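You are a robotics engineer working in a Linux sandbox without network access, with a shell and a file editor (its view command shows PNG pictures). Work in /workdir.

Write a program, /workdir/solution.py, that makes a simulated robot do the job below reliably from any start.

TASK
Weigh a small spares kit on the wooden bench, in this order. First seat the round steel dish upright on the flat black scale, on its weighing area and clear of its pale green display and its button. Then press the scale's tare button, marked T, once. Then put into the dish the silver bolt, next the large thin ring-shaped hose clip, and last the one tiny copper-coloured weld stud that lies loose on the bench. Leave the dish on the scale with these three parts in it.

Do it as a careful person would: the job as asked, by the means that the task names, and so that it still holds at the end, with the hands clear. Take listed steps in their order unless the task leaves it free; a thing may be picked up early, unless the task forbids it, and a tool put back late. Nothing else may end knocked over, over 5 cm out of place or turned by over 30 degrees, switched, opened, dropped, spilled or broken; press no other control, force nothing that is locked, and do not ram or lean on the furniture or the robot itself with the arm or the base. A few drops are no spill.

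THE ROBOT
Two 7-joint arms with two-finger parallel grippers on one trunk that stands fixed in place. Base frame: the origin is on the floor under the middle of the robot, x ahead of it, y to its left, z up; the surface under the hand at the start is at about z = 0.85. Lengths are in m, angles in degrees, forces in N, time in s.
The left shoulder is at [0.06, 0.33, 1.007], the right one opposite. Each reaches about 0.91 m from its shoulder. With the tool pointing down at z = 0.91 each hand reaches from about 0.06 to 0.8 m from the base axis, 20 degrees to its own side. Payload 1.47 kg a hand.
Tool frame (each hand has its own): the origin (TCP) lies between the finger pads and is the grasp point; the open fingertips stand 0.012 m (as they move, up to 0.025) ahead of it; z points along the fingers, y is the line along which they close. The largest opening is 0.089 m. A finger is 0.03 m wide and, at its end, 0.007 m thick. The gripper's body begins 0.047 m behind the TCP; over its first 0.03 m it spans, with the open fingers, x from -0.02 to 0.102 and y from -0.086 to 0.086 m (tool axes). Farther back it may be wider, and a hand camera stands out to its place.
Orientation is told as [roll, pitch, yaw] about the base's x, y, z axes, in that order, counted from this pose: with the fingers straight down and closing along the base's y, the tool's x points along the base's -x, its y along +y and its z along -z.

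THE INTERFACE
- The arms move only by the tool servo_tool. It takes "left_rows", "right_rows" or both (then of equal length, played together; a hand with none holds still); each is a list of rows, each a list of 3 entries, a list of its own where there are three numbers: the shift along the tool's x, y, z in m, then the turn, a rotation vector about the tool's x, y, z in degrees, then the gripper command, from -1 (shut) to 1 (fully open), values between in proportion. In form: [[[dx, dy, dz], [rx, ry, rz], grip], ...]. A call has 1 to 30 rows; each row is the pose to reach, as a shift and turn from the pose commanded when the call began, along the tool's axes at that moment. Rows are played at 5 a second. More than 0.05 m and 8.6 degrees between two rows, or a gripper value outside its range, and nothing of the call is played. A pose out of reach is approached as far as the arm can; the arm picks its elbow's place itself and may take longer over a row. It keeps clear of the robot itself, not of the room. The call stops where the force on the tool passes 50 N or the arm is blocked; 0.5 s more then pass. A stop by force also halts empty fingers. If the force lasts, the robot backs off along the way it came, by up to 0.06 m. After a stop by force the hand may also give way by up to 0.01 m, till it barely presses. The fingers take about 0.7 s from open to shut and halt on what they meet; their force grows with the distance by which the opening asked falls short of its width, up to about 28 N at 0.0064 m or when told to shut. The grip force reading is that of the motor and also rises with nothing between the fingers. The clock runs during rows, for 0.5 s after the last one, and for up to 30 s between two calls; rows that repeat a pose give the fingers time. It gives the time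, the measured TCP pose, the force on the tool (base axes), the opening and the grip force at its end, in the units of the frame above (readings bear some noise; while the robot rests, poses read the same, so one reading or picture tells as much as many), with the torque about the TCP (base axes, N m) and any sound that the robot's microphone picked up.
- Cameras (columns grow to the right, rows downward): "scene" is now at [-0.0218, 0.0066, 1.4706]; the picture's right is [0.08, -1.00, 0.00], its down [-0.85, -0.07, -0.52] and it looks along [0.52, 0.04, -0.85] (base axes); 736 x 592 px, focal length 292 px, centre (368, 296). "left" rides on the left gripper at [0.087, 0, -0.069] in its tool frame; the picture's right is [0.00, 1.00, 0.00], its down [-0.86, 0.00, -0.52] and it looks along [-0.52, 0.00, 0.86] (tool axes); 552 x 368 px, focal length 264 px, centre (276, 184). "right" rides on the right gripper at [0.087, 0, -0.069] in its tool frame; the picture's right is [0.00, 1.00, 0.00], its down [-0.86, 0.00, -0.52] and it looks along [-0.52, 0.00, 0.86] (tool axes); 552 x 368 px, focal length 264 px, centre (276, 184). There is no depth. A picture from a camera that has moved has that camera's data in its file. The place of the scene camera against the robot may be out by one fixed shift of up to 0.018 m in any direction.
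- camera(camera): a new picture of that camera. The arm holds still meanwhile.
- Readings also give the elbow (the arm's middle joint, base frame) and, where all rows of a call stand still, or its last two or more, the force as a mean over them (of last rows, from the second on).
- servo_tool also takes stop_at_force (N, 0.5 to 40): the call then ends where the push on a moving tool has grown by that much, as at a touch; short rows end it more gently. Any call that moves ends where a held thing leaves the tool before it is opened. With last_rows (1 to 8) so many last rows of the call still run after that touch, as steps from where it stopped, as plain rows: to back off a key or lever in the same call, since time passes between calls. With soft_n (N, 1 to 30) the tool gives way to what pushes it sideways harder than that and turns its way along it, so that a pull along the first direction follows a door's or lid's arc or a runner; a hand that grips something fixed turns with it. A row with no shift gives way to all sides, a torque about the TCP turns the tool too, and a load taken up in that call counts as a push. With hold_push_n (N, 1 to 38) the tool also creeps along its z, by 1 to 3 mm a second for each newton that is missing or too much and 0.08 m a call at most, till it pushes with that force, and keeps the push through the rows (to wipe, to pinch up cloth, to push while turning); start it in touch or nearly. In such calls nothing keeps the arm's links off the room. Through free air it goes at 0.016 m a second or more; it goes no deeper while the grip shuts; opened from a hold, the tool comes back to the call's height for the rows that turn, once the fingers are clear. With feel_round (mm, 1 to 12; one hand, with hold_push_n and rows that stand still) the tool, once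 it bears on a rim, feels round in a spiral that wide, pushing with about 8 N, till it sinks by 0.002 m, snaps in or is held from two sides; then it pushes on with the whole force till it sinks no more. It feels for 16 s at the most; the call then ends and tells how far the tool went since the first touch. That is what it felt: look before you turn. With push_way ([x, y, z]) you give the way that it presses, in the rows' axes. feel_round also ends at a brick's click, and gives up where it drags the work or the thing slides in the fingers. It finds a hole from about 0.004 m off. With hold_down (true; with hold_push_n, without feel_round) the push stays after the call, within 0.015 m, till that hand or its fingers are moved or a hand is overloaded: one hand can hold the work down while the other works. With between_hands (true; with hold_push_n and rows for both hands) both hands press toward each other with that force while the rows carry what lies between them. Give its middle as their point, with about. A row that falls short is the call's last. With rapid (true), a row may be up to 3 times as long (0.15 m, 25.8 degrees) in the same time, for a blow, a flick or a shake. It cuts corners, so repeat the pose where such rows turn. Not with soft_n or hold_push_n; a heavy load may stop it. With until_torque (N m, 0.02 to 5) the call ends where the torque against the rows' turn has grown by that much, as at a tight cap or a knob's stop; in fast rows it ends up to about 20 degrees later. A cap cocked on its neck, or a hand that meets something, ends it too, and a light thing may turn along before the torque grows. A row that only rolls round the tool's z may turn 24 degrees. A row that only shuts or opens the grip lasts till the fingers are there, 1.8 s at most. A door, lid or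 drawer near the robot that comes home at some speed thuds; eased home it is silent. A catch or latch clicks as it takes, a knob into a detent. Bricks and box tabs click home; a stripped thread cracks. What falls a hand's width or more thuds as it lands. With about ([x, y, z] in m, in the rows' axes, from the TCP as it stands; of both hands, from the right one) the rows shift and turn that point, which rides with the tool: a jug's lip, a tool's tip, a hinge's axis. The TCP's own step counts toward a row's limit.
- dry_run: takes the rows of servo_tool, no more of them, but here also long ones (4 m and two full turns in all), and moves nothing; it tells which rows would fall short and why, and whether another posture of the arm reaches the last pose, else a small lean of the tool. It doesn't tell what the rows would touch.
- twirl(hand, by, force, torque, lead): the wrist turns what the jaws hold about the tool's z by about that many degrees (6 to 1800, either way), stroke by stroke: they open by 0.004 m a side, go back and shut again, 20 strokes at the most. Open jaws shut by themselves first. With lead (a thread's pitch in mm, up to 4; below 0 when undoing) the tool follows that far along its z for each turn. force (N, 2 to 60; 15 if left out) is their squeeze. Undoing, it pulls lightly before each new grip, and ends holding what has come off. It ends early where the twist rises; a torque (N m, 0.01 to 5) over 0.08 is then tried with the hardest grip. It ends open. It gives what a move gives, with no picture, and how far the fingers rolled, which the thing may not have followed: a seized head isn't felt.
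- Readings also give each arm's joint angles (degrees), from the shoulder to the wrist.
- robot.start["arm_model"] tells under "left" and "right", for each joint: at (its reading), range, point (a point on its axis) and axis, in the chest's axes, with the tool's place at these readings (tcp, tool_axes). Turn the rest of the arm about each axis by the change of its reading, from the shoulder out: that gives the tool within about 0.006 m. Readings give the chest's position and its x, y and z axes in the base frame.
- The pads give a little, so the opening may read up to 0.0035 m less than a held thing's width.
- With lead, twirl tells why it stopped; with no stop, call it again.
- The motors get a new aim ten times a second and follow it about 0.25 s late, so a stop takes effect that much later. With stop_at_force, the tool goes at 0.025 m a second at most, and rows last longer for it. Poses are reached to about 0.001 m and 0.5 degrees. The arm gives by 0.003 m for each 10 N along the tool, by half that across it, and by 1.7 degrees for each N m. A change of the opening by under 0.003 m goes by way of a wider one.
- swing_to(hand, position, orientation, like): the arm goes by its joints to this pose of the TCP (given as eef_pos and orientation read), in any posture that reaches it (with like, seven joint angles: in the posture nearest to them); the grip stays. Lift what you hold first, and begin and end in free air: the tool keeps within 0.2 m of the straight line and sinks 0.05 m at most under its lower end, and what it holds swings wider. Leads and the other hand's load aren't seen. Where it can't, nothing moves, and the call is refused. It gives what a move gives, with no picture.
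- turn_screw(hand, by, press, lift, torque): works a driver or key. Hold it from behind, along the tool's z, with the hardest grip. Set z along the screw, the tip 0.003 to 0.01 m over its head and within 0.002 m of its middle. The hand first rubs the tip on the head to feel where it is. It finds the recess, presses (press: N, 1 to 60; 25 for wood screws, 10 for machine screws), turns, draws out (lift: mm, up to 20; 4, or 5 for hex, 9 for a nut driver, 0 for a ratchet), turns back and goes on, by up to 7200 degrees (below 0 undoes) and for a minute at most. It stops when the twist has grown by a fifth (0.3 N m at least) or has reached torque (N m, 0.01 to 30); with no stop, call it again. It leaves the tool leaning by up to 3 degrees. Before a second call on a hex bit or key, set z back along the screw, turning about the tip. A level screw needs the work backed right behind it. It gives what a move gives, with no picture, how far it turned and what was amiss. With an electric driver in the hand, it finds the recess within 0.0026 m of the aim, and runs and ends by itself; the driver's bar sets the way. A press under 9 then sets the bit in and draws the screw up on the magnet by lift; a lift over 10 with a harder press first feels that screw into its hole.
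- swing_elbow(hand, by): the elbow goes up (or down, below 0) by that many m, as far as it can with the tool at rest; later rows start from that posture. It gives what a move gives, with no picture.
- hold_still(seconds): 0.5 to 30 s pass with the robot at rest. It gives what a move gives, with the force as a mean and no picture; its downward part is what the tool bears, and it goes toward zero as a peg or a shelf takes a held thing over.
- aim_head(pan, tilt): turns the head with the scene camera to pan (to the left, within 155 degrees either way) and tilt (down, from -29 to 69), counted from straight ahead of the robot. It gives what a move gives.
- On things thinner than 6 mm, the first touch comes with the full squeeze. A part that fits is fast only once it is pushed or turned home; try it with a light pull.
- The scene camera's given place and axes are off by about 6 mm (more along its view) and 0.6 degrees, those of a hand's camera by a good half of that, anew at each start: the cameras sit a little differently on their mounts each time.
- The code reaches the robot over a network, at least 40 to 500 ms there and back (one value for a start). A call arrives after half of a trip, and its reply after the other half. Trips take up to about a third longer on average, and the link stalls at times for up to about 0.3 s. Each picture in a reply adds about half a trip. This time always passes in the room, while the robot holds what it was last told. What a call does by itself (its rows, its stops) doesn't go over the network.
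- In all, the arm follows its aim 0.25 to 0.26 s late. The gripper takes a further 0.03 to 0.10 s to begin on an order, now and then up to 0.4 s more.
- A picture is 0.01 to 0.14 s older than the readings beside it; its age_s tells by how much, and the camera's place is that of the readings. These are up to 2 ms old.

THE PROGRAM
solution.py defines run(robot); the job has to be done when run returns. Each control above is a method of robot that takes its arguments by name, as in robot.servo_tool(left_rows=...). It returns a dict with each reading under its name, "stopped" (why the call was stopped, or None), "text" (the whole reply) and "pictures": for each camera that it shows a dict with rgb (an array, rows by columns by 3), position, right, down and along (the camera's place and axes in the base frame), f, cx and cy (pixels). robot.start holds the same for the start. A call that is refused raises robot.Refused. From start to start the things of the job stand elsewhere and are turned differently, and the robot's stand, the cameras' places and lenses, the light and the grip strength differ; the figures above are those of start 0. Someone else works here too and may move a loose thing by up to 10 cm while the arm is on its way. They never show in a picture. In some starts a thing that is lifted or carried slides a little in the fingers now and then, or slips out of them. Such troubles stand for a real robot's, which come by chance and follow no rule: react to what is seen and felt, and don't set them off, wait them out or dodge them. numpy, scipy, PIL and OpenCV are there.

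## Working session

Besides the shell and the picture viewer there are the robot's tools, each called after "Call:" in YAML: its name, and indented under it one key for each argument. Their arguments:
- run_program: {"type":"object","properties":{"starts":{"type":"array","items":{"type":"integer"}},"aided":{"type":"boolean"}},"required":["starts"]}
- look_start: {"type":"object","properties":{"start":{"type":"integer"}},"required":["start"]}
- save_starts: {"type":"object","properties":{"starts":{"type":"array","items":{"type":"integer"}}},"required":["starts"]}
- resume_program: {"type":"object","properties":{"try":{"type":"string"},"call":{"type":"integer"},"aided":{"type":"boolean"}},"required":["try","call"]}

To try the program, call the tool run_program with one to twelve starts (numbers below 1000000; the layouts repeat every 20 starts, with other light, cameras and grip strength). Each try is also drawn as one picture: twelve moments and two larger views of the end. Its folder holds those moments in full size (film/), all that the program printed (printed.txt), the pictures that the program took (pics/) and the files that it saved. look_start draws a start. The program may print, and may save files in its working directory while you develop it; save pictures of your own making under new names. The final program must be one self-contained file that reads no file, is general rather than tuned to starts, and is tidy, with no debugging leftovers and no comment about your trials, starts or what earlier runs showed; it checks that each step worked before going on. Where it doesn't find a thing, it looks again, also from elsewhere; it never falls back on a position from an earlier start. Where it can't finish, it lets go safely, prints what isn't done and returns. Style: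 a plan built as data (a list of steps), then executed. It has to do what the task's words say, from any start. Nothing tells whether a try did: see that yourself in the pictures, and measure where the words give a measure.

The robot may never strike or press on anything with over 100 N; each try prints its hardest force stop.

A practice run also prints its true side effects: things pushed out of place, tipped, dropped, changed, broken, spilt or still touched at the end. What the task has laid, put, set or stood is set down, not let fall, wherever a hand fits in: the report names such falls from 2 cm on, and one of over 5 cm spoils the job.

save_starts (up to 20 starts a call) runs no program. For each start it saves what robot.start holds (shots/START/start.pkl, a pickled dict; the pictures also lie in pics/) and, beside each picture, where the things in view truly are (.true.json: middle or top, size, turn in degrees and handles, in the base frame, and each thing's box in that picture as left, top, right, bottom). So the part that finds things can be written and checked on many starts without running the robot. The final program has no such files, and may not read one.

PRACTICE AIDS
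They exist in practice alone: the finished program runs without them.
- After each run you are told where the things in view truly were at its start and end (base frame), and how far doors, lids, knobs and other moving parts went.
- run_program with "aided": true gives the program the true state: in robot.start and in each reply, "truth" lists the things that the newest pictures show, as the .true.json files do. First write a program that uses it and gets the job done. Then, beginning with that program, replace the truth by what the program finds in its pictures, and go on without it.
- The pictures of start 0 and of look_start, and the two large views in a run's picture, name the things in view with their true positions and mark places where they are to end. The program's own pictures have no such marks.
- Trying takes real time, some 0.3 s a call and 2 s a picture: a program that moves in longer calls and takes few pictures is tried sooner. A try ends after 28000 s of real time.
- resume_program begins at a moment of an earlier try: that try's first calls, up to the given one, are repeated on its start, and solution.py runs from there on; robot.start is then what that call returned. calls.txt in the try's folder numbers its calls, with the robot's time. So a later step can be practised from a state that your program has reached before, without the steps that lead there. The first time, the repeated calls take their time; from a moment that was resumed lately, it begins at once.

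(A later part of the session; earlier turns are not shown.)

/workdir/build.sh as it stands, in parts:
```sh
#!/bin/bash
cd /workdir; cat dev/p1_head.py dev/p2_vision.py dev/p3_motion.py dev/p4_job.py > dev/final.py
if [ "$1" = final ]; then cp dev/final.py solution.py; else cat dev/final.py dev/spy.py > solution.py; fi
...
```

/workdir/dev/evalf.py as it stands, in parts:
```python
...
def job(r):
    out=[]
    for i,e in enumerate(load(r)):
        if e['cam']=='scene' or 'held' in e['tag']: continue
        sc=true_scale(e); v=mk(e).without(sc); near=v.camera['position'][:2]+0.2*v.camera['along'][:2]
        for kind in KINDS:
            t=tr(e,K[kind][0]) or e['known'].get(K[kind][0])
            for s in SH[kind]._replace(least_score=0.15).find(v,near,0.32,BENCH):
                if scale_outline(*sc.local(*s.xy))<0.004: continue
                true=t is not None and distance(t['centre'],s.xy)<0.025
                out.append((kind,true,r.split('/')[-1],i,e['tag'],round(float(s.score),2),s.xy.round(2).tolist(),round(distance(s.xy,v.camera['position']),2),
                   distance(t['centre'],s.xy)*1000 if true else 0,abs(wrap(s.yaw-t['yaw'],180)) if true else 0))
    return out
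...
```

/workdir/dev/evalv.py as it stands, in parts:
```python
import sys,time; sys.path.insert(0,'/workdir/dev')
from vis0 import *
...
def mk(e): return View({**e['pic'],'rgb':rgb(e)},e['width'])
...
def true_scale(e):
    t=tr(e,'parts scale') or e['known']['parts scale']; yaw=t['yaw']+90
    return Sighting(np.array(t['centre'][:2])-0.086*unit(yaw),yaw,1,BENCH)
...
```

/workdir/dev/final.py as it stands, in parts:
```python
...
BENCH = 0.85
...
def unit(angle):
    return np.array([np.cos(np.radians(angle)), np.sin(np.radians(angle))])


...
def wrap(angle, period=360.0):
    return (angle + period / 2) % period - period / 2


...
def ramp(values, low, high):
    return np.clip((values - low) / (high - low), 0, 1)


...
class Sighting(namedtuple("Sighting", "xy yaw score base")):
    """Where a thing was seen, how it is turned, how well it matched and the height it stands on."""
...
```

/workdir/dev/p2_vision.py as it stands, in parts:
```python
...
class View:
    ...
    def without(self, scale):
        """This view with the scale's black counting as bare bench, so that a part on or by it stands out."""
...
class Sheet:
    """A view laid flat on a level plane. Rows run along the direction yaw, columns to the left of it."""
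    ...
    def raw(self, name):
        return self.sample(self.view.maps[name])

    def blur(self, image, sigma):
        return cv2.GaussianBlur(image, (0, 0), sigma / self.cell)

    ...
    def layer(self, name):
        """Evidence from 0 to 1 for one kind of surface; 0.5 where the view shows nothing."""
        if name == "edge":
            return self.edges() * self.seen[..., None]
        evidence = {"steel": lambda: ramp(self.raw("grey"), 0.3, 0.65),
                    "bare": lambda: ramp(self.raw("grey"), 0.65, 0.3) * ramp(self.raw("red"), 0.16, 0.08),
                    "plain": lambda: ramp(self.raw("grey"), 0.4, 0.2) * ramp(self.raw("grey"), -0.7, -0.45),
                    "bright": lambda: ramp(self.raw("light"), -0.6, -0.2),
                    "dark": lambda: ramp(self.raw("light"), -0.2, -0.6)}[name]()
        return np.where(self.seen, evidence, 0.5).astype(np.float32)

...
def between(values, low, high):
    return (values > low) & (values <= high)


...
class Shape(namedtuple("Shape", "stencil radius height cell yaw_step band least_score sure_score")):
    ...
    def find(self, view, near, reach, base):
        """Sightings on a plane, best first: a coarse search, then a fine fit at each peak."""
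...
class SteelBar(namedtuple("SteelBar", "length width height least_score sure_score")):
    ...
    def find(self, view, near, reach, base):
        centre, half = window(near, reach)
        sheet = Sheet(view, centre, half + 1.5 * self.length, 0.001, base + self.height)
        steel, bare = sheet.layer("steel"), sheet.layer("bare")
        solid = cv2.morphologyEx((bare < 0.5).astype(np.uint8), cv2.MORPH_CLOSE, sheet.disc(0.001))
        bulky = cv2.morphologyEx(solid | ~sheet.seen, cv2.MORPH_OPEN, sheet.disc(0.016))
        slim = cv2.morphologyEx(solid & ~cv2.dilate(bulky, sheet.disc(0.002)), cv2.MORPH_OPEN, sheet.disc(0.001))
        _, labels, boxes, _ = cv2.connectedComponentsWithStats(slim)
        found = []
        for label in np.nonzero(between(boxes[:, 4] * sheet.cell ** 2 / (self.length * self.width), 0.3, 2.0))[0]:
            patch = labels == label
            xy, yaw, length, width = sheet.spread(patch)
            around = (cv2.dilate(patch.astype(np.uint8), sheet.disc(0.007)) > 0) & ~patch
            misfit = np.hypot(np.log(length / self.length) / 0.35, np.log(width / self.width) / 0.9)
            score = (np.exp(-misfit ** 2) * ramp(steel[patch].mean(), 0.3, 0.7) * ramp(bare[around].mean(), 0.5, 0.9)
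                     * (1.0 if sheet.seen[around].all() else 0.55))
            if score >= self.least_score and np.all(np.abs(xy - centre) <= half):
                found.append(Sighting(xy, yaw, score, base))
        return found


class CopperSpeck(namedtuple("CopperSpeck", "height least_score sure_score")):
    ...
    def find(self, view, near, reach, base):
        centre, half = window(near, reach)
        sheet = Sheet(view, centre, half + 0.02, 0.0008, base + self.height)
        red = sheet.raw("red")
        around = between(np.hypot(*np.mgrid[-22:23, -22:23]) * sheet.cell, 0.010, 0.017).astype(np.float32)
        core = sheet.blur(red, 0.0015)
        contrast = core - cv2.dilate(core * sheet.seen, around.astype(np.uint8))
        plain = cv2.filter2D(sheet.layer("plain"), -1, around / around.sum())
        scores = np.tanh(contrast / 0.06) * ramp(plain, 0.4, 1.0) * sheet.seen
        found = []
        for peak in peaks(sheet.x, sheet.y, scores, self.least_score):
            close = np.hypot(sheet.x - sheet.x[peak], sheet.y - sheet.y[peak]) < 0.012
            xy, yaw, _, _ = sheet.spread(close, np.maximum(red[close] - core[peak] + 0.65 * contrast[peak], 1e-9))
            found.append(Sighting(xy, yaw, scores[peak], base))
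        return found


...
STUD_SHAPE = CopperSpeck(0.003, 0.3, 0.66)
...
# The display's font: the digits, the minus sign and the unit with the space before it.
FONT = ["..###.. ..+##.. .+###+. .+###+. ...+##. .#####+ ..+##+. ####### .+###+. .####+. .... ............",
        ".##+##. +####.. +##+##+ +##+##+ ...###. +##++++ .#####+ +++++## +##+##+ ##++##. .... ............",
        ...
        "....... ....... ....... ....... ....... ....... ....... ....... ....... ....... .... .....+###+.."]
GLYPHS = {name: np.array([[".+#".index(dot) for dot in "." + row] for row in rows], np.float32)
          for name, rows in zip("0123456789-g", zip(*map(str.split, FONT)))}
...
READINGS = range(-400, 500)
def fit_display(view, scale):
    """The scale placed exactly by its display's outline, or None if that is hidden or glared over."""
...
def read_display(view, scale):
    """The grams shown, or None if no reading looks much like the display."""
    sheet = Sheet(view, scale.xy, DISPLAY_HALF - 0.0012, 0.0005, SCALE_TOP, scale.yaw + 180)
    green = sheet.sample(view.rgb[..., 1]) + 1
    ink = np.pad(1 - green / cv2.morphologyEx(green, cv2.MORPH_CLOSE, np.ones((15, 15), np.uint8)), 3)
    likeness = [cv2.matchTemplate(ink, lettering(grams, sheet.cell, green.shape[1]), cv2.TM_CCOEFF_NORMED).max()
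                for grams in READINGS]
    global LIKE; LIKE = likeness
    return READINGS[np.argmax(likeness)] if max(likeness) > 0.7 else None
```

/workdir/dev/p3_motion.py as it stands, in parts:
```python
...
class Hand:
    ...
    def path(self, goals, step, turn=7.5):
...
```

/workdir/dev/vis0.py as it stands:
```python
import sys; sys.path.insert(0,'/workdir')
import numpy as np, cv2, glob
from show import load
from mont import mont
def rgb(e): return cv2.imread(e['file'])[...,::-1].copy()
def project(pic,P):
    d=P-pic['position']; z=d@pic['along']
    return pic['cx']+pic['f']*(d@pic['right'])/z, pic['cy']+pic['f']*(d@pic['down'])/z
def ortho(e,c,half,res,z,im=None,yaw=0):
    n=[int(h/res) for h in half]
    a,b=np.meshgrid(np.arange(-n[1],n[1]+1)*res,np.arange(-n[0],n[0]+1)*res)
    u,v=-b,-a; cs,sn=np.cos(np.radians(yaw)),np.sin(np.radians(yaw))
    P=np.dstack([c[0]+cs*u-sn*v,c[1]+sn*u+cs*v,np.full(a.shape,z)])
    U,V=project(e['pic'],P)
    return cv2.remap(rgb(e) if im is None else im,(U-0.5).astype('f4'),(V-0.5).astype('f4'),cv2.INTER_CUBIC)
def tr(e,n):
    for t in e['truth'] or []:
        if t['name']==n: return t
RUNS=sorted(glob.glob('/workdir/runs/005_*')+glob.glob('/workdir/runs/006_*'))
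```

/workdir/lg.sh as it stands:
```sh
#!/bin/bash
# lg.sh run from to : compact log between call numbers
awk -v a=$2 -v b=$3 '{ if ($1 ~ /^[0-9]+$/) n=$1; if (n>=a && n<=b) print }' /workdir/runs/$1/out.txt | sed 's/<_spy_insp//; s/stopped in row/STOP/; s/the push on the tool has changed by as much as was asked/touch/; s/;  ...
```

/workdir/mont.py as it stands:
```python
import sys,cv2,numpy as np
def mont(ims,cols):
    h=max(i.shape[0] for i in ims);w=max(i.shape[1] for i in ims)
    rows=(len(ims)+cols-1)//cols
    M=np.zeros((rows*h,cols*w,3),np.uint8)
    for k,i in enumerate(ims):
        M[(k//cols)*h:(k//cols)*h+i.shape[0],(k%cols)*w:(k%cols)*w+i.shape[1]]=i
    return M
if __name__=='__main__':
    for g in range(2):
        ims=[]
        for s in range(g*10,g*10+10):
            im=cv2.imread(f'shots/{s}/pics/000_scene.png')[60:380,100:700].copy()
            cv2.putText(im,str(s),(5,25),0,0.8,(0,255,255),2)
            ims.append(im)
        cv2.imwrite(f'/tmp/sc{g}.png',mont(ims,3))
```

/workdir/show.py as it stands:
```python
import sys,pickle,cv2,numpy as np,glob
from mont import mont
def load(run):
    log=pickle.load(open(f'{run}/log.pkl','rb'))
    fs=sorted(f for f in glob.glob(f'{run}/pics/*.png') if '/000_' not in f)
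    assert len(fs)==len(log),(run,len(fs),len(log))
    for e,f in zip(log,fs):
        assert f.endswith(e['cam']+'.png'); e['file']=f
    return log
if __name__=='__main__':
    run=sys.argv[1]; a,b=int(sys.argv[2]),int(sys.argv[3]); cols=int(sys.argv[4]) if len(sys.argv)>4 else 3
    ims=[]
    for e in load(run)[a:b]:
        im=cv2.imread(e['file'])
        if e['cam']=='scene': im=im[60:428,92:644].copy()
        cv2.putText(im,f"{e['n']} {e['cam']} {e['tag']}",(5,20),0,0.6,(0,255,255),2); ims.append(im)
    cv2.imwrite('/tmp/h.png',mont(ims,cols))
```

View /tmp/h.png

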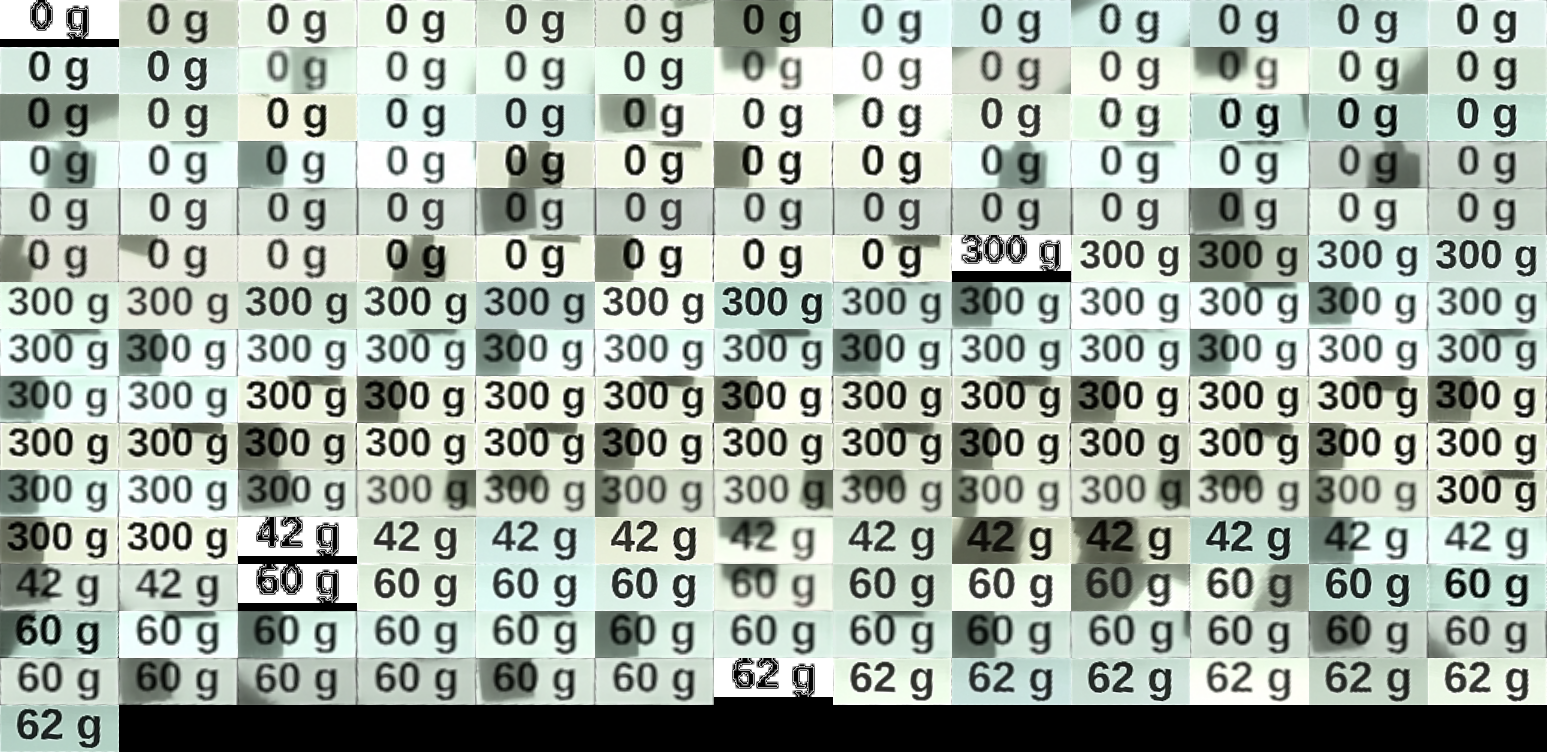

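```bash
cd /workdir && cat > /tmp/d8.py <<'E'
import sys; sys.path.insert(0,'/workdir/dev')
import evalv
from evalv import *
import pickle
D=[d for d in pickle.load(open('/tmp/disp.pkl','rb')) if d['rough']]
S=[]
for d in D:
    v=mk(d['e']); s=fit_display(v,Sighting(*d['rough']))
    if not s: continue
    evalv.READINGS=[0,42,60,62,300]; g=read_display(v,s); S.append((v,s,g))
def gl(t): return np.array([[".+#".index(c) for c in "."+r] for r in t.split()+['.......']*3],np.float32)
six=["..+##+. .#####+ +#+.... +#..... ######. ###.+## ##...## +#+..## .##++## .+####.",
"..###+. .##+##+ +#+..++ ##..... ##+##+. ###+##+ ##...## +#+..## .##+##+ ..###+.",
"..+###. .##++## +#+..+. +#..... ##+##+. ###++## ##...## +#+..## .##++## ..####.",
"..###+. .##+##+ +#+.... ##..... #####+. ###+### ##...## +#+..## .##+##+ ..###+."]
eight=[".+###+. +##+##+ +#...#+ +#+.+#+ .+###+. +##+##+ ##...## ##...## +##+##+ .+###+.",
".+###+. +##+##+ ##...## +#+.+#+ .+###+. +##+##+ ##...## ##...## ###+### .+###+.",
".#####. +##+##+ ##...## +#+.+#+ .+###+. +#+++#+ ##...## ##...## +##+##+ .#####."]
for a in six:
  for b in eight:
    evalv.GLYPHS['6']=gl(a); evalv.GLYPHS['8']=gl(b); m=[];m0=[]
    for v,s,g in S:
        if g in(60,62):
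            evalv.READINGS=[g,g+20,g-10,g-30]; read_display(v,s); m.append(evalv.LIKE[0]-np.array(evalv.LIKE[1:]))
    print(six.index(a),eight.index(b),np.min(m,0).round(3),np.median(m,0).round(3))
E
python3 /tmp/d8.py
```

```text
0 0 [0.004 0.023 0.05 ] [0.013 0.042 0.064]
0 1 [0.008 0.023 0.05 ] [0.017 0.042 0.064]
0 2 [0.005 0.023 0.05 ] [0.018 0.042 0.064]
1 0 [0.009 0.026 0.054] [0.014 0.045 0.065]
1 1 [0.012 0.026 0.054] [0.019 0.045 0.065]
1 2 [0.011 0.026 0.054] [0.019 0.045 0.065]
2 0 [-0.003  0.017  0.042] [0.008 0.037 0.057]
2 1 [0.    0.017 0.042] [0.011 0.037 0.057]
2 2 [-0.001  0.017  0.042] [0.012 0.037 0.057]
3 0 [0.009 0.029 0.054] [0.016 0.045 0.066]
3 1 [0.012 0.029 0.054] [0.02  0.045 0.066]
3 2 [0.011 0.029 0.054] [0.021 0.045 0.066]
```

```bash
cd /workdir && grep -n "not where\|did not close" runs/008_start11/out.txt runs/008_start12/out.txt | head -30; grep -B14 -m1 "weld stud is not where" runs/008_start11/out.txt | cut -c1-220; echo; grep -B16 -m1 "did not close" runs/008_start12/out.txt | cut -c1-240
```

```text
runs/008_start11/out.txt:129:put the weld stud into the dish: the weld stud is not where it was seen
runs/008_start11/out.txt:161:put the weld stud into the dish: the dish is not where it was seen
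runs/008_start12/out.txt:70:put the bolt into the dish: the dish is not where it was seen
runs/008_start12/out.txt:98:put the bolt into the dish: the dish is not where it was seen
runs/008_start12/out.txt:126:put the bolt into the dish: the dish is not where it was seen
runs/008_start12/out.txt:154:put the bolt into the dish: the dish is not where it was seen
runs/008_start12/out.txt:182:put the bolt into the dish: the dish is not where it was seen
runs/008_start12/out.txt:206:put the bolt into the dish: the fingers did not close on the bolt
runs/008_start12/out.txt:297:put the weld stud into the dish: the dish is not where it was seen
runs/008_start12/out.txt:325:put the weld stud into the dish: the dish is not where it was seen
runs/008_start12/out.txt:357:put the weld stud into the dish: the dish is not where it was seen
runs/008_start12/out.txt:386:put the weld stud into the dish: the dish is not where it was seen
runs/008_start12/out.txt:417:put the weld stud into the dish: the dish is not where it was seen
runs/008_start12/out.txt:445:put the weld stud into the dish: the dish is not where it was seen
78 pic 19 left look_at<inspect_scale<_spy_insp
     find scale 0.03 [([0.515, -0.005], -1, 0.9, 0.85)]
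     SCALE [ 0.515  -0.0047] 0.0 60 g offset 0.0047 0.82
Done: put the hose clip into the dish; the scale reads 60 g
     find weld stud 0.32 [([0.44, -0.142], -166, 0.89, 0.85), ([0.405, 0.065], -153, 0.38, 0.85), ([0.487, 0.207], -167, 0.32, 0.85)]
     find weld stud 0.32 [([0.441, -0.145], -174, 0.94, 0.85), ([0.223, -0.203], -160, 0.45, 0.85), ([0.622, 0.084], 121, 0.33, 0.85)]
79 140.2 left move<travel<look_at:weld stud [0.4212, -0.138, 1.0406] [0, 0, -16] w 0.089 gf 0.1 F [0.7, 0.5, -0.5] [30, 26, 31, 73, -13, 84, -136]
80 pic 20 left look_at<locate<pick_up:weld stud
     find weld stud 0.14 [([0.441, -0.145], -164, 0.92, 0.85)]
81 146.2 left move<travel<park:weld stud [0.3988, 0.4495, 1.0939] [0, 0, 64] w 0.089 gf 0.0 F [-0.7, -1.1, -0.1] [-9, -23, -8, 118, -3, 84, -132]
83 149.7 right move<travel<pick_up:weld stud [0.4407, -0.1427, 1.0404] [0, 0, -164] w 0.0299 gf 0.0 F [-0.4, 0.1, 0.3] [12, -11, 13, 116, 2, 75, 8]
84 156.3 right feel<descend<pick_up:weld stud [0.4416, -0.1465, 0.9099] [0, 0, -164] w 0.0299 gf 0.1 F [0.0, -0.2, 0.0] [12, -5, 13, 132, 2, 52, 8]
85 pic 21 right look_again<pick_up<add_part:weld stud
     find weld stud 0.02 []
put the weld stud into the dish: the weld stud is not where it was seen

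127 262.5 left move<travel<look_at [0.5648, -0.0186, 1.0418] [0, 0, 2] w 0.089 gf 0.1 F [0.2, -0.1, -0.5] [4, 39, 54, 63, -30, 91, -129]
128 pic 28 left look_at<inspect_scale<_spy_insp
     find scale 0.03 [([0.567, 0.021], -1, 0.88, 0.85)]
     SCALE [0.5666 0.0216] -0.1 0 g offset 0.0021 0.8
     find bolt 0.32 []
129 267.1 left move<travel<look_at:bolt [0.3192, 0.1789, 1.0435] [0, 0, 7] w 0.089 gf 0.0 F [0.3, -0.3, -0.2] [-12, -43, 30, 135, 20, 84, -164]
130 pic 29 left look_at<locate<pick_up:bolt
     find bolt 0.14 [([0.339, 0.185], 82, 0.99, 0.85)]
132 271.6 left move<travel<pick_up:bolt [0.3393, 0.1856, 1.041] [0, 0, 82] w 0.0341 gf 0.1 F [0.3, 0.2, -0.4] [-34, -49, 42, 132, 30, 88, -102]
133 278.2 left feel<descend<pick_up:bolt [0.3387, 0.1843, 0.9103] [0, 0, 82] w 0.0341 gf 0.0 F [1.2, 0.6, 0.1] [-32, -47, 54, 149, 40, 68, -104]
134 pic 30 left look_again<pick_up<add_part:bolt
     find bolt 0.02 [([0.335, 0.184], 85, 0.55, 0.85)]
135 279.4 left move<pick_up<add_part:bolt [0.3355, 0.1856, 0.8988] [0, 0, 82] w 0.0341 gf 0.1 F [-0.6, 0.5, 0.2] [-32, -46, 55, 151, 41, 66, -104]
136 282.1 left feel<pick_up<add_part:bolt [0.3366, 0.1855, 0.8745] [0, 0, 82] w 0.0341 gf 0.1 F [0.6, 1.2, 1.1] [-33, -45, 59, 153, 43, 61, -105] stopped in row 10 (left hand): the force on the tool changed by as much as was asked; the comm
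137 282.9 left move<pick_up<add_part:bolt [0.3367, 0.1854, 0.8758] [0, 0, 82] w 0.0341 gf 0.1 F [-1.2, 1.0, 0.8] [-33, -45, 59, 153, 43, 62, -105]
138 284.0 left grip<pick_up<add_part:bolt [0.3368, 0.1854, 0.8759] [0, 0, 82] w 0.02 gf 28.0 F [0.1, -0.7, -0.5] [-33, -45, 59, 153, 43, 62, -105]
put the bolt into the dish: the fingers did not close on the bolt
```

```bash
cd /workdir && python3 - <<'E'
from show import *
A=load('runs/008_start11'); B=load('runs/008_start12')
ims=[cv2.imread(e['file']) for e in (A[20],A[21],A[23],B[29],B[30],B[33])]
cv2.imwrite('/tmp/h.png',mont(ims,3))
for e in (A[20],A[21],A[22]): print(e['known']['weld stud'])
print(B[30]['known']['bolt'])
E
./lg.sh 008_start11 85 100 200
```

```text
{'name': 'weld stud', 'centre': [0.442, -0.142, 0.853], 'size': [0.013, 0.006, 0.006], 'yaw': -169.0, 'tilt': 4, 'foot_top_z': [0.849, 0.856]}
{'name': 'weld stud', 'centre': [0.442, -0.142, 0.853], 'size': [0.013, 0.006, 0.006], 'yaw': -169.0, 'tilt': 4, 'foot_top_z': [0.849, 0.856]}
{'name': 'weld stud', 'centre': [0.442, -0.142, 0.853], 'size': [0.013, 0.006, 0.006], 'yaw': -169.0, 'tilt': 4, 'foot_top_z': [0.849, 0.856]}
{'name': 'bolt', 'centre': [0.337, 0.177, 0.859], 'size': [0.058, 0.02, 0.017], 'yaw': -98.0, 'tilt': 0, 'foot_top_z': [0.85, 0.867]}
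85 pic 21 right look_again<pick_up<add_part:weld stud
     find weld stud 0.02 []
put the weld stud into the dish: the weld stud is not where it was seen
86 157.6 right move<let_go<withdraw [0.4417, -0.1463, 0.9606] [0, 0, -164] w 0.0299 gf 0.0 F [0.2, 0.2, 0.7] [12, -9, 13, 127, 2, 61, 7]
87 162.2 right move<travel<look_at [0.5067, -0.0364, 1.042] [0, 0, -38] w 0.0888 gf 0.1 F [0.1, 0.6, 0.1] [18, 12, 18, 91, -3, 78, -106]
88 163.8 right move<travel<look_at [0.5253, -0.0046, 1.0415] [0, 0, -1] w 0.0888 gf 0.1 F [0.2, -0.2, -0.4] [18, 19, 22, 82, -7, 81, -139]
89 pic 22 right look_at<inspect_scale
     find scale 0.03 [([0.513, -0.003], 0, 0.82, 0.85)]
90 165.3 right move<travel<look_at [0.5048, 0.0246, 1.0442] [0, 0, 2] w 0.0888 gf 0.2 F [-0.2, -0.3, -0.7] [20, 20, 24, 81, -8, 81, -139]
91 pic 23 right look_at<inspect_scale
     find scale 0.03 [([0.513, -0.004], 0, 0.81, 0.85)]
92 166.9 right move<travel<look_at [0.514, -0.0446, 1.0417] [0, 0, -4] w 0.0888 gf 0.0 F [0.2, -1.2, -0.7] [14, 12, 21, 91, -4, 78, -141]
93 pic 24 right look_at<inspect_scale
     find scale 0.03 [([0.513, -0.003], 0, 0.83, 0.85)]
     SCALE [ 0.5132 -0.0022] -0.2 60 g offset 0.0053 0.76
94 168.9 right move<travel<look_at:weld stud [0.4226, -0.1415, 1.041] [0, 0, -9] w 0.0888 gf 0.0 F [0.4, 0.4, -1.1] [9, -14, 16, 119, 4, 75, -147]
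95 pic 25 right look_at<locate<pick_up:weld stud
     find weld stud 0.14 [([0.437, -0.145], -171, 0.98, 0.85), ([0.538, -0.091], 118, 0.47, 0.85)]
97 175.6 right move<travel<pick_up:weld stud [0.4352, -0.1428, 1.0422] [0, 0, -156] w 0.0297 gf 0.0 F [-0.3, 0.3, -0.1] [-5, -13, 28, 117, 7, 75, -3]
98 176.6 right move<travel<pick_up:weld stud [0.4387, -0.1449, 1.0421] [0, 0, -171] w 0.0297 gf 0.1 F [0.1, 0.2, -0.2] [-7, -13, 30, 116, 6, 75, 11]
99 183.2 right feel<descend<pick_up:weld stud [0.4369, -0.1438, 0.9093] [0, 0, -171] w 0.0297 gf 0.0 F [0.0, -0.2, -0.6] [-6, -6, 32, 133, 4, 52, 14]
100 pic 26 right look_again<pick_up<add_part:weld stud
     find weld stud 0.02 [([0.443, -0.139], -168, 0.47, 0.85)]
```

View /tmp/h.png

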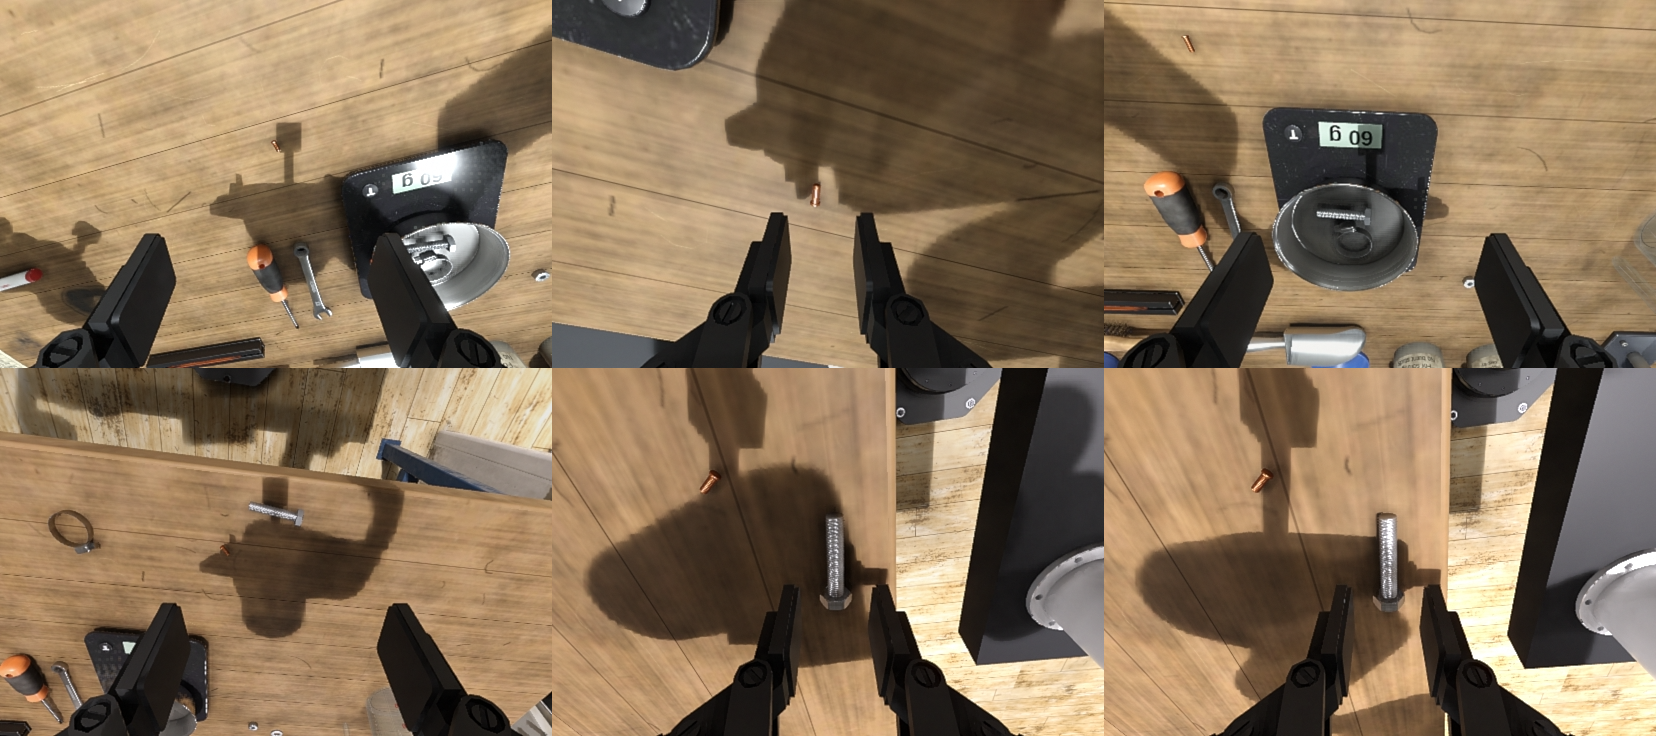

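```bash
cd /workdir && cat dev/evalf.py; cat > /tmp/d9.py <<'E'
import sys; sys.path.insert(0,'/workdir/dev')
from evalv import *
for r in sorted(glob.glob('/workdir/runs/00[5678]_*')):
    for i,e in enumerate(load(r)):
        t=tr(e,'weld stud')
        if e['cam']=='scene' or not t or t['centre'][2]>0.86: continue
        c=np.array(t['centre']); rng=np.linalg.norm(c-e['pic']['position'])
        if rng>0.2 or 'stud' not in e['tag']: continue
        v=mk(e).without(true_scale(e))
        sheet = Sheet(v, c[:2], (0.04,0.04), 0.0008, 0.853)
        red = sheet.raw("red")
        around = between(np.hypot(*np.mgrid[-22:23, -22:23]) * sheet.cell, 0.010, 0.017).astype(np.float32)
        core = sheet.blur(red, 0.0015)
        contrast = core - cv2.dilate(core * sheet.seen, around.astype(np.uint8))
        plain = cv2.filter2D(sheet.layer("plain"), -1, around / around.sum())
        p=np.unravel_index(np.argmax(contrast*(np.hypot(sheet.x-c[0],sheet.y-c[1])<0.012)),red.shape)
        print(r[-11:],i,e['tag'][:20],round(rng,2),'core',core[p].round(3),'contrast',contrast[p].round(3),'plain',plain[p].round(2),'seen',sheet.seen[p],[round(float(s.score),2) for s in STUD_SHAPE._replace(least_score=0.05).find(v,c[:2],0.02,BENCH)])
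E
python3 /tmp/d9.py
```

```text
import sys; sys.path.insert(0,'/workdir/dev')
from evalv import *
KINDS=sys.argv[1].split(',')
def job(r):
    out=[]
    for i,e in enumerate(load(r)):
        if e['cam']=='scene' or 'held' in e['tag']: continue
        sc=true_scale(e); v=mk(e).without(sc); near=v.camera['position'][:2]+0.2*v.camera['along'][:2]
        for kind in KINDS:
            t=tr(e,K[kind][0]) or e['known'].get(K[kind][0])
            for s in SH[kind]._replace(least_score=0.15).find(v,near,0.32,BENCH):
                if scale_outline(*sc.local(*s.xy))<0.004: continue
                true=t is not None and distance(t['centre'],s.xy)<0.025
                out.append((kind,true,r.split('/')[-1],i,e['tag'],round(float(s.score),2),s.xy.round(2).tolist(),round(distance(s.xy,v.camera['position']),2),
                   distance(t['centre'],s.xy)*1000 if true else 0,abs(wrap(s.yaw-t['yaw'],180)) if true else 0))
    return out
if __name__=='__main__':
    from multiprocessing import Pool; import pickle
    R=sum(Pool(2).map(job,RUNS),[]); pickle.dump(R,open('/tmp/f.pkl','wb'))
    for kind in KINDS:
        n=K[kind][0]
        for tag in ('survey',n,n+' low'):
            X=np.array([[x[5],x[8],x[9]] for x in R if x[0]==kind and x[1] and x[4]==tag]); print(tag,len(X),np.percentile(X,[0,10,50,90,100],axis=0).T.round(2).tolist())
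        F=sorted([x for x in R if x[0]==kind and not x[1]],key=lambda x:-x[5])
        print('false',[(x[2][4:],*x[3:8]) for x in F[:10]]); print('false close',[(x[2][4:],*x[3:8]) for x in F if x[7]<0.16][:6])
/005_start0 22 weld stud 0.18 core 0.115 contrast 0.074 plain 0.94 seen True [0.76, 0.35]
/005_start2 29 weld stud 0.18 core 0.156 contrast 0.132 plain 1.0 seen True [0.98, 0.14, 0.09, 0.05]
/006_start1 27 weld stud 0.18 core 0.145 contrast 0.138 plain 1.0 seen True [0.98, 0.29, 0.17, 0.11]
/006_start1 28 weld stud low 0.15 core 0.198 contrast 0.116 plain 0.88 seen True [0.77, 0.07]
006_start10 24 weld stud 0.18 core 0.102 contrast 0.064 plain 1.0 seen True [0.78, 0.17, 0.11, 0.07]
006_start10 25 weld stud low 0.15 core 0.187 contrast 0.144 plain 0.87 seen True [0.78, 0.11, 0.09]
/006_start3 27 weld stud 0.18 core 0.131 contrast 0.112 plain 0.86 seen True [0.74, 0.31, 0.29, 0.15]
/006_start3 28 weld stud low 0.15 core 0.177 contrast 0.134 plain 0.89 seen True [0.8, 0.23, 0.12, 0.09]
/006_start4 40 weld stud 0.18 core 0.141 contrast 0.092 plain 1.0 seen True [0.9, 0.14, 0.1]
/006_start4 41 weld stud low 0.15 core 0.159 contrast 0.116 plain 0.9 seen True [0.8, 0.17, 0.11]
/006_start4 42 weld stud held 0.19 core 0.1 contrast 0.059 plain 1.0 seen True [0.76, 0.17, 0.16]
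/006_start4 48 weld stud 0.18 core 0.17 contrast 0.127 plain 1.0 seen True [0.97, 0.16, 0.15]
/006_start4 49 weld stud low 0.15 core 0.146 contrast 0.101 plain 0.87 seen True [0.74, 0.23, 0.14, 0.12]
/006_start5 24 weld stud 0.18 core 0.178 contrast 0.12 plain 0.95 seen True [0.9, 0.13]
/006_start5 25 weld stud low 0.15 core 0.148 contrast 0.082 plain 0.88 seen True [0.7, 0.12]
/006_start6 24 weld stud 0.18 core 0.145 contrast 0.107 plain 0.92 seen True [0.82, 0.31, 0.16, 0.15]
/006_start6 25 weld stud low 0.15 core 0.167 contrast 0.102 plain 0.87 seen True [0.73, 0.35]
/006_start8 24 weld stud 0.18 core 0.11 contrast 0.055 plain 1.0 seen True [0.72, 0.27, 0.23, 0.09]
/006_start8 25 weld stud low 0.15 core 0.154 contrast 0.105 plain 0.89 seen True [0.77, 0.23, 0.2, 0.11]
/006_start9 24 weld stud 0.18 core 0.199 contrast 0.145 plain 1.0 seen True [0.98, 0.19, 0.07]
/006_start9 25 weld stud low 0.15 core 0.295 contrast 0.154 plain 0.9 seen True [0.83, 0.11, 0.08]
008_start11 21 look_again<pick_up<a 0.15 core 0.122 contrast 0.092 plain 0.51 seen True [0.27, 0.25]
008_start11 26 look_again<pick_up<a 0.15 core 0.146 contrast 0.115 plain 0.69 seen True [0.48, 0.23]
008_start12 42 look_again<pick_up<a 0.15 core 0.142 contrast 0.073 plain 1.0 seen True [0.84, 0.3, 0.16]
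008_start12 46 look_again<pick_up<a 0.15 core 0.147 contrast 0.077 plain 1.0 seen True [0.85, 0.29, 0.17]
008_start12 51 look_again<pick_up<a 0.15 core 0.142 contrast 0.073 plain 1.0 seen True [0.84, 0.26, 0.22, 0.08]
008_start12 55 look_again<pick_up<a 0.15 core 0.137 contrast 0.06 plain 1.0 seen True [0.76, 0.15, 0.14, 0.12]
008_start12 60 look_again<pick_up<a 0.15 core 0.14 contrast 0.076 plain 1.0 seen True [0.85, 0.21, 0.2, 0.12]
008_start12 64 look_again<pick_up<a 0.15 core 0.126 contrast 0.059 plain 1.0 seen True [0.75, 0.36, 0.32, 0.19]
008_start12 68 look_again<pick_up<a 0.15 core 0.13 contrast 0.08 plain 0.98 seen True [0.84, 0.31, 0.14, 0.13]
```

```bash
cd /workdir && cat > /tmp/d10.py <<'E'
import sys; sys.path.insert(0,'/workdir/dev')
from evalv import *
ims=[]
for r,i in (('008_start11',21),('008_start11',26),('008_start11',20)):
    e=load('runs/'+r)[i]; v=mk(e); g=v.maps['grey']
    c=np.array(tr(e,'weld stud')['centre']); sh=Sheet(v,c[:2],(0.02,0.02),0.001,0.853)
    print(np.percentile(sh.raw('grey')[sh.seen],[2,10,30,50,70,90,98]).round(2))
    ims+=[cv2.imread(e['file']),cv2.applyColorMap(np.clip(128+g*127,0,255).astype(np.uint8),cv2.COLORMAP_JET),cv2.applyColorMap(np.clip(128+v.maps['red']*500,0,255).astype(np.uint8),cv2.COLORMAP_JET)]
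cv2.imwrite('/tmp/h.png',cv2.resize(mont(ims,3),None,fx=0.75,fy=0.75))
E
python3 /tmp/d10.py
```

```text
[-0.23 -0.08 -0.    0.26  0.32  0.37  0.41]
[-0.27 -0.09 -0.03  0.11  0.31  0.37  0.41]
[-0.47 -0.21 -0.15 -0.08 -0.    0.07  0.1 ]
```

View /tmp/h.png

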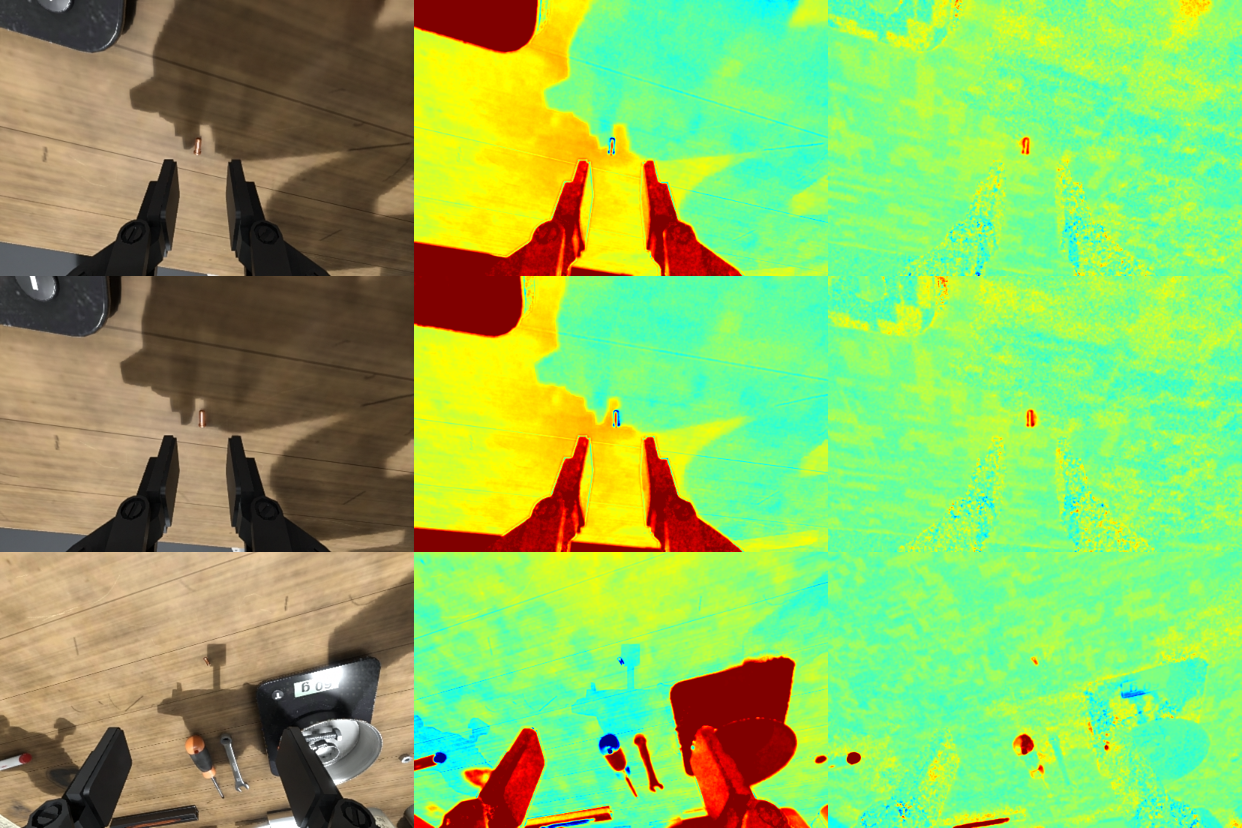

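```bash
cd /workdir && python3 - <<'E'
s=open('dev/p2_vision.py').read()
s=s.replace('''ramp(self.raw("grey"), 0.4, 0.2) * ramp''','''ramp(self.raw("grey"), 0.55, 0.35) * ramp''')
s=s.replace('''            if score >= self.least_score and np.all(np.abs(xy - centre) <= half):
                found.append(Sighting(xy, yaw, score, base))
''','''            if score >= self.least_score and np.all(np.abs(xy - centre) <= half):
                ends = np.percentile((np.c_[sheet.x[patch], sheet.y[patch]] - xy) @ unit(yaw), [1, 99])
                found.append(Sighting(xy + 2 * ends.mean() * unit(yaw), yaw, score, base))
''')
s=s.replace("    global LIKE; LIKE = likeness\n    return READINGS[np.argmax(likeness)] if max(likeness) > 0.7 else None\n",
"    second, first = np.sort(likeness)[-2:]\n    return READINGS[np.argmax(likeness)] if first > max(0.8, second + 0.008) else None\n")
s=s.replace('''"""The grams shown, or None if no reading looks much like the display."""''','''"""The grams shown, or None if no one reading looks clearly the most like the display."""''')
# glyphs
import re
i=s.index('FONT = ['); j=s.index('GLYPHS =')
rows=[r.split() for r in re.findall(r'"([^"]+)"',s[i:j])]
six="..###+. .##+##+ +#+.... ##..... #####+. ###+### ##...## +#+..## .##+##+ ..###+.".split()
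eight=".+###+. +##+##+ ##...## +#+.+#+ .+###+. +##+##+ ##...## ##...## ###+### .+###+.".split()
for r in range(10): rows[r][6]=six[r]; rows[r][8]=eight[r]; rows[r][9]=six[9-r][::-1]
s=s[:i]+'FONT = ['+',\n        '.join('"'+' '.join(r)+'"' for r in rows)+']\n'+s[j:]
open('dev/p2_vision.py','w').write(s)
s=open('dev/evalf.py').read()
s=s.replace("map(job,RUNS)","map(job,sorted(glob.glob('/workdir/runs/00[568]_*')))").replace("if e['cam']=='scene' or 'held' in e['tag']: continue","if e['cam']=='scene' or 'held' in e['tag'] or e['tag'].startswith('add_part') or (i>30 and '008' in r): continue")
s=s.replace("abs(wrap(s.yaw-t['yaw'],180)) if true else 0))","abs(wrap(s.yaw-t['yaw'],180)) if true else 0,1000*(s.xy-t['centre'][:2])@unit(t['yaw']) if true else 0))").replace("[x[5],x[8],x[9]]","[x[5],x[8],x[9],x[10]]")
s=s.replace("for tag in ('survey',n,n+' low'):","for tag in ('survey',n,n+' low','look_at<locate<pick_up:'+n,'look_again<pick_up<add_part:'+n):")
open('dev/evalf.py','w').write(s)
E
python3 dev/evalf.py bolt,stud
```

```text
survey 22 [[0.23, 0.56, 0.94, 0.98, 0.99], [1.14, 2.39, 4.1, 7.2, 8.87], [0.01, 0.12, 2.2, 4.33, 4.86], [-4.93, -1.94, 2.91, 6.31, 7.81]]
bolt 11 [[0.88, 0.89, 0.97, 0.98, 0.98], [0.74, 1.81, 4.01, 4.41, 6.02], [0.05, 0.31, 1.2, 2.09, 2.11], [-1.27, -0.51, 2.43, 4.28, 5.99]]
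bolt low 10 [[0.18, 0.45, 0.87, 0.96, 0.97], [1.61, 1.89, 4.27, 8.39, 8.69], [0.11, 0.17, 0.58, 2.75, 3.5], [-2.11, -1.65, 3.29, 7.55, 8.66]]
look_at<locate<pick_up:bolt 8 [[0.98, 0.98, 0.98, 0.99, 0.99], [2.75, 2.75, 2.96, 4.05, 4.42], [0.11, 0.26, 0.82, 2.0, 4.22], [-3.82, -3.27, -2.66, -0.41, 4.04]]
look_again<pick_up<add_part:bolt 8 [[0.55, 0.55, 0.55, 0.88, 0.97], [2.78, 3.22, 3.97, 4.64, 5.04], [0.18, 0.61, 1.4, 2.14, 2.63], [-3.94, -3.52, -2.97, 0.73, 3.63]]
false [('start4', 43, 'lost weld stud', 0.71, [0.62, -0.24], 0.28), ('start10', 5, 'scale', 0.67, [0.55, 0.03], 0.19), ('start4', 30, 'lost hose clip', 0.67, [0.29, -0.18], 0.23), ('start5', 7, 'dish', 0.62, [0.63, 0.24], 0.36), ('start6', 1, 'survey', 0.59, [0.33, 0.34], 0.14), ('start2', 4, 'survey', 0.57, [0.82, -0.18], 0.42), ('start11', 20, 'look_at<locate<pick_up:weld stud', 0.56, [0.72, -0.2], 0.39), ('start2', 24, 'lost hose clip', 0.55, [0.82, -0.18], 0.43), ('start13', 17, 'look_at<inspect_scale<_spy_insp', 0.55, [0.56, -0.23], 0.25), ('start6', 23, 'after hose clip', 0.54, [0.72, -0.24], 0.21)]
false close [('start6', 1, 'survey', 0.59, [0.33, 0.34], 0.14), ('start1', 23, 'hose clip low', 0.52, [0.44, 0.0], 0.09), ('start1', 28, 'weld stud low', 0.46, [0.6, -0.24], 0.09), ('start2', 1, 'survey', 0.45, [0.33, 0.34], 0.14), ('start9', 14, 'bolt', 0.43, [0.3, 0.15], 0.11), ('start0', 10, 'dish seated', 0.42, [0.56, -0.19], 0.15)]
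survey 32 [[0.34, 0.68, 0.88, 0.99, 1.0], [0.37, 0.83, 3.4, 6.12, 8.62], [0.63, 1.35, 4.28, 12.81, 65.28], [-5.87, -4.02, -0.01, 3.55, 7.15]]
weld stud 11 [[0.71, 0.78, 0.95, 0.98, 0.98], [1.57, 1.65, 2.52, 3.52, 3.65], [0.14, 0.22, 2.43, 4.31, 5.73], [-3.04, -2.49, -1.95, 1.95, 2.03]]
weld stud low 9 [[0.71, 0.73, 0.78, 0.81, 0.84], [1.06, 1.24, 2.23, 3.58, 3.62], [0.14, 0.2, 1.97, 4.67, 8.12], [-2.01, -1.61, -0.89, 1.82, 2.8]]
look_at<locate<pick_up:weld stud 2 [[0.92, 0.93, 0.95, 0.97, 0.98], [3.22, 3.43, 4.28, 5.12, 5.33], [2.06, 2.38, 3.65, 4.93, 5.25], [1.13, 1.52, 3.11, 4.69, 5.08]]
look_again<pick_up<add_part:weld stud 2 [[0.83, 0.84, 0.87, 0.9, 0.91], [2.92, 3.04, 3.54, 4.03, 4.16], [0.39, 0.97, 3.29, 5.61, 6.19], [-1.92, -1.86, -1.65, -1.43, -1.38]]
false [('start1', 2, 'survey', 0.97, [0.61, 0.39], 0.39), ('start1', 3, 'survey', 0.97, [0.54, -0.34], 0.29), ('start2', 6, 'dish', 0.87, [0.72, 0.5], 0.36), ('start1', 2, 'survey', 0.87, [0.56, -0.28], 0.37), ('start19', 8, 'look_at<locate<seat_dish:dish', 0.83, [0.58, 0.42], 0.31), ('start2', 3, 'survey', 0.79, [0.72, -0.18], 0.44), ('start9', 6, 'dish', 0.77, [0.58, -0.23], 0.37), ('start2', 23, 'lost hose clip', 0.76, [0.72, -0.18], 0.44), ('start6', 2, 'survey', 0.74, [0.77, 0.39], 0.48), ('start13', 4, 'look_at<locate<seat_dish:dish', 0.74, [0.51, 0.35], 0.31)]
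false close [('start3', 13, 'dish seated', 0.54, [0.56, -0.16], 0.12), ('start5', 1, 'survey', 0.53, [0.44, 0.21], 0.15), ('start1', 10, 'dish', 0.5, [0.45, -0.0], 0.14), ('start3', 2, 'survey', 0.5, [0.52, 0.07], 0.11), ('start11', 1, 'look_at<survey', 0.49, [0.22, -0.2], 0.07), ('start10', 10, 'dish seated', 0.48, [0.52, -0.28], 0.15)]
```

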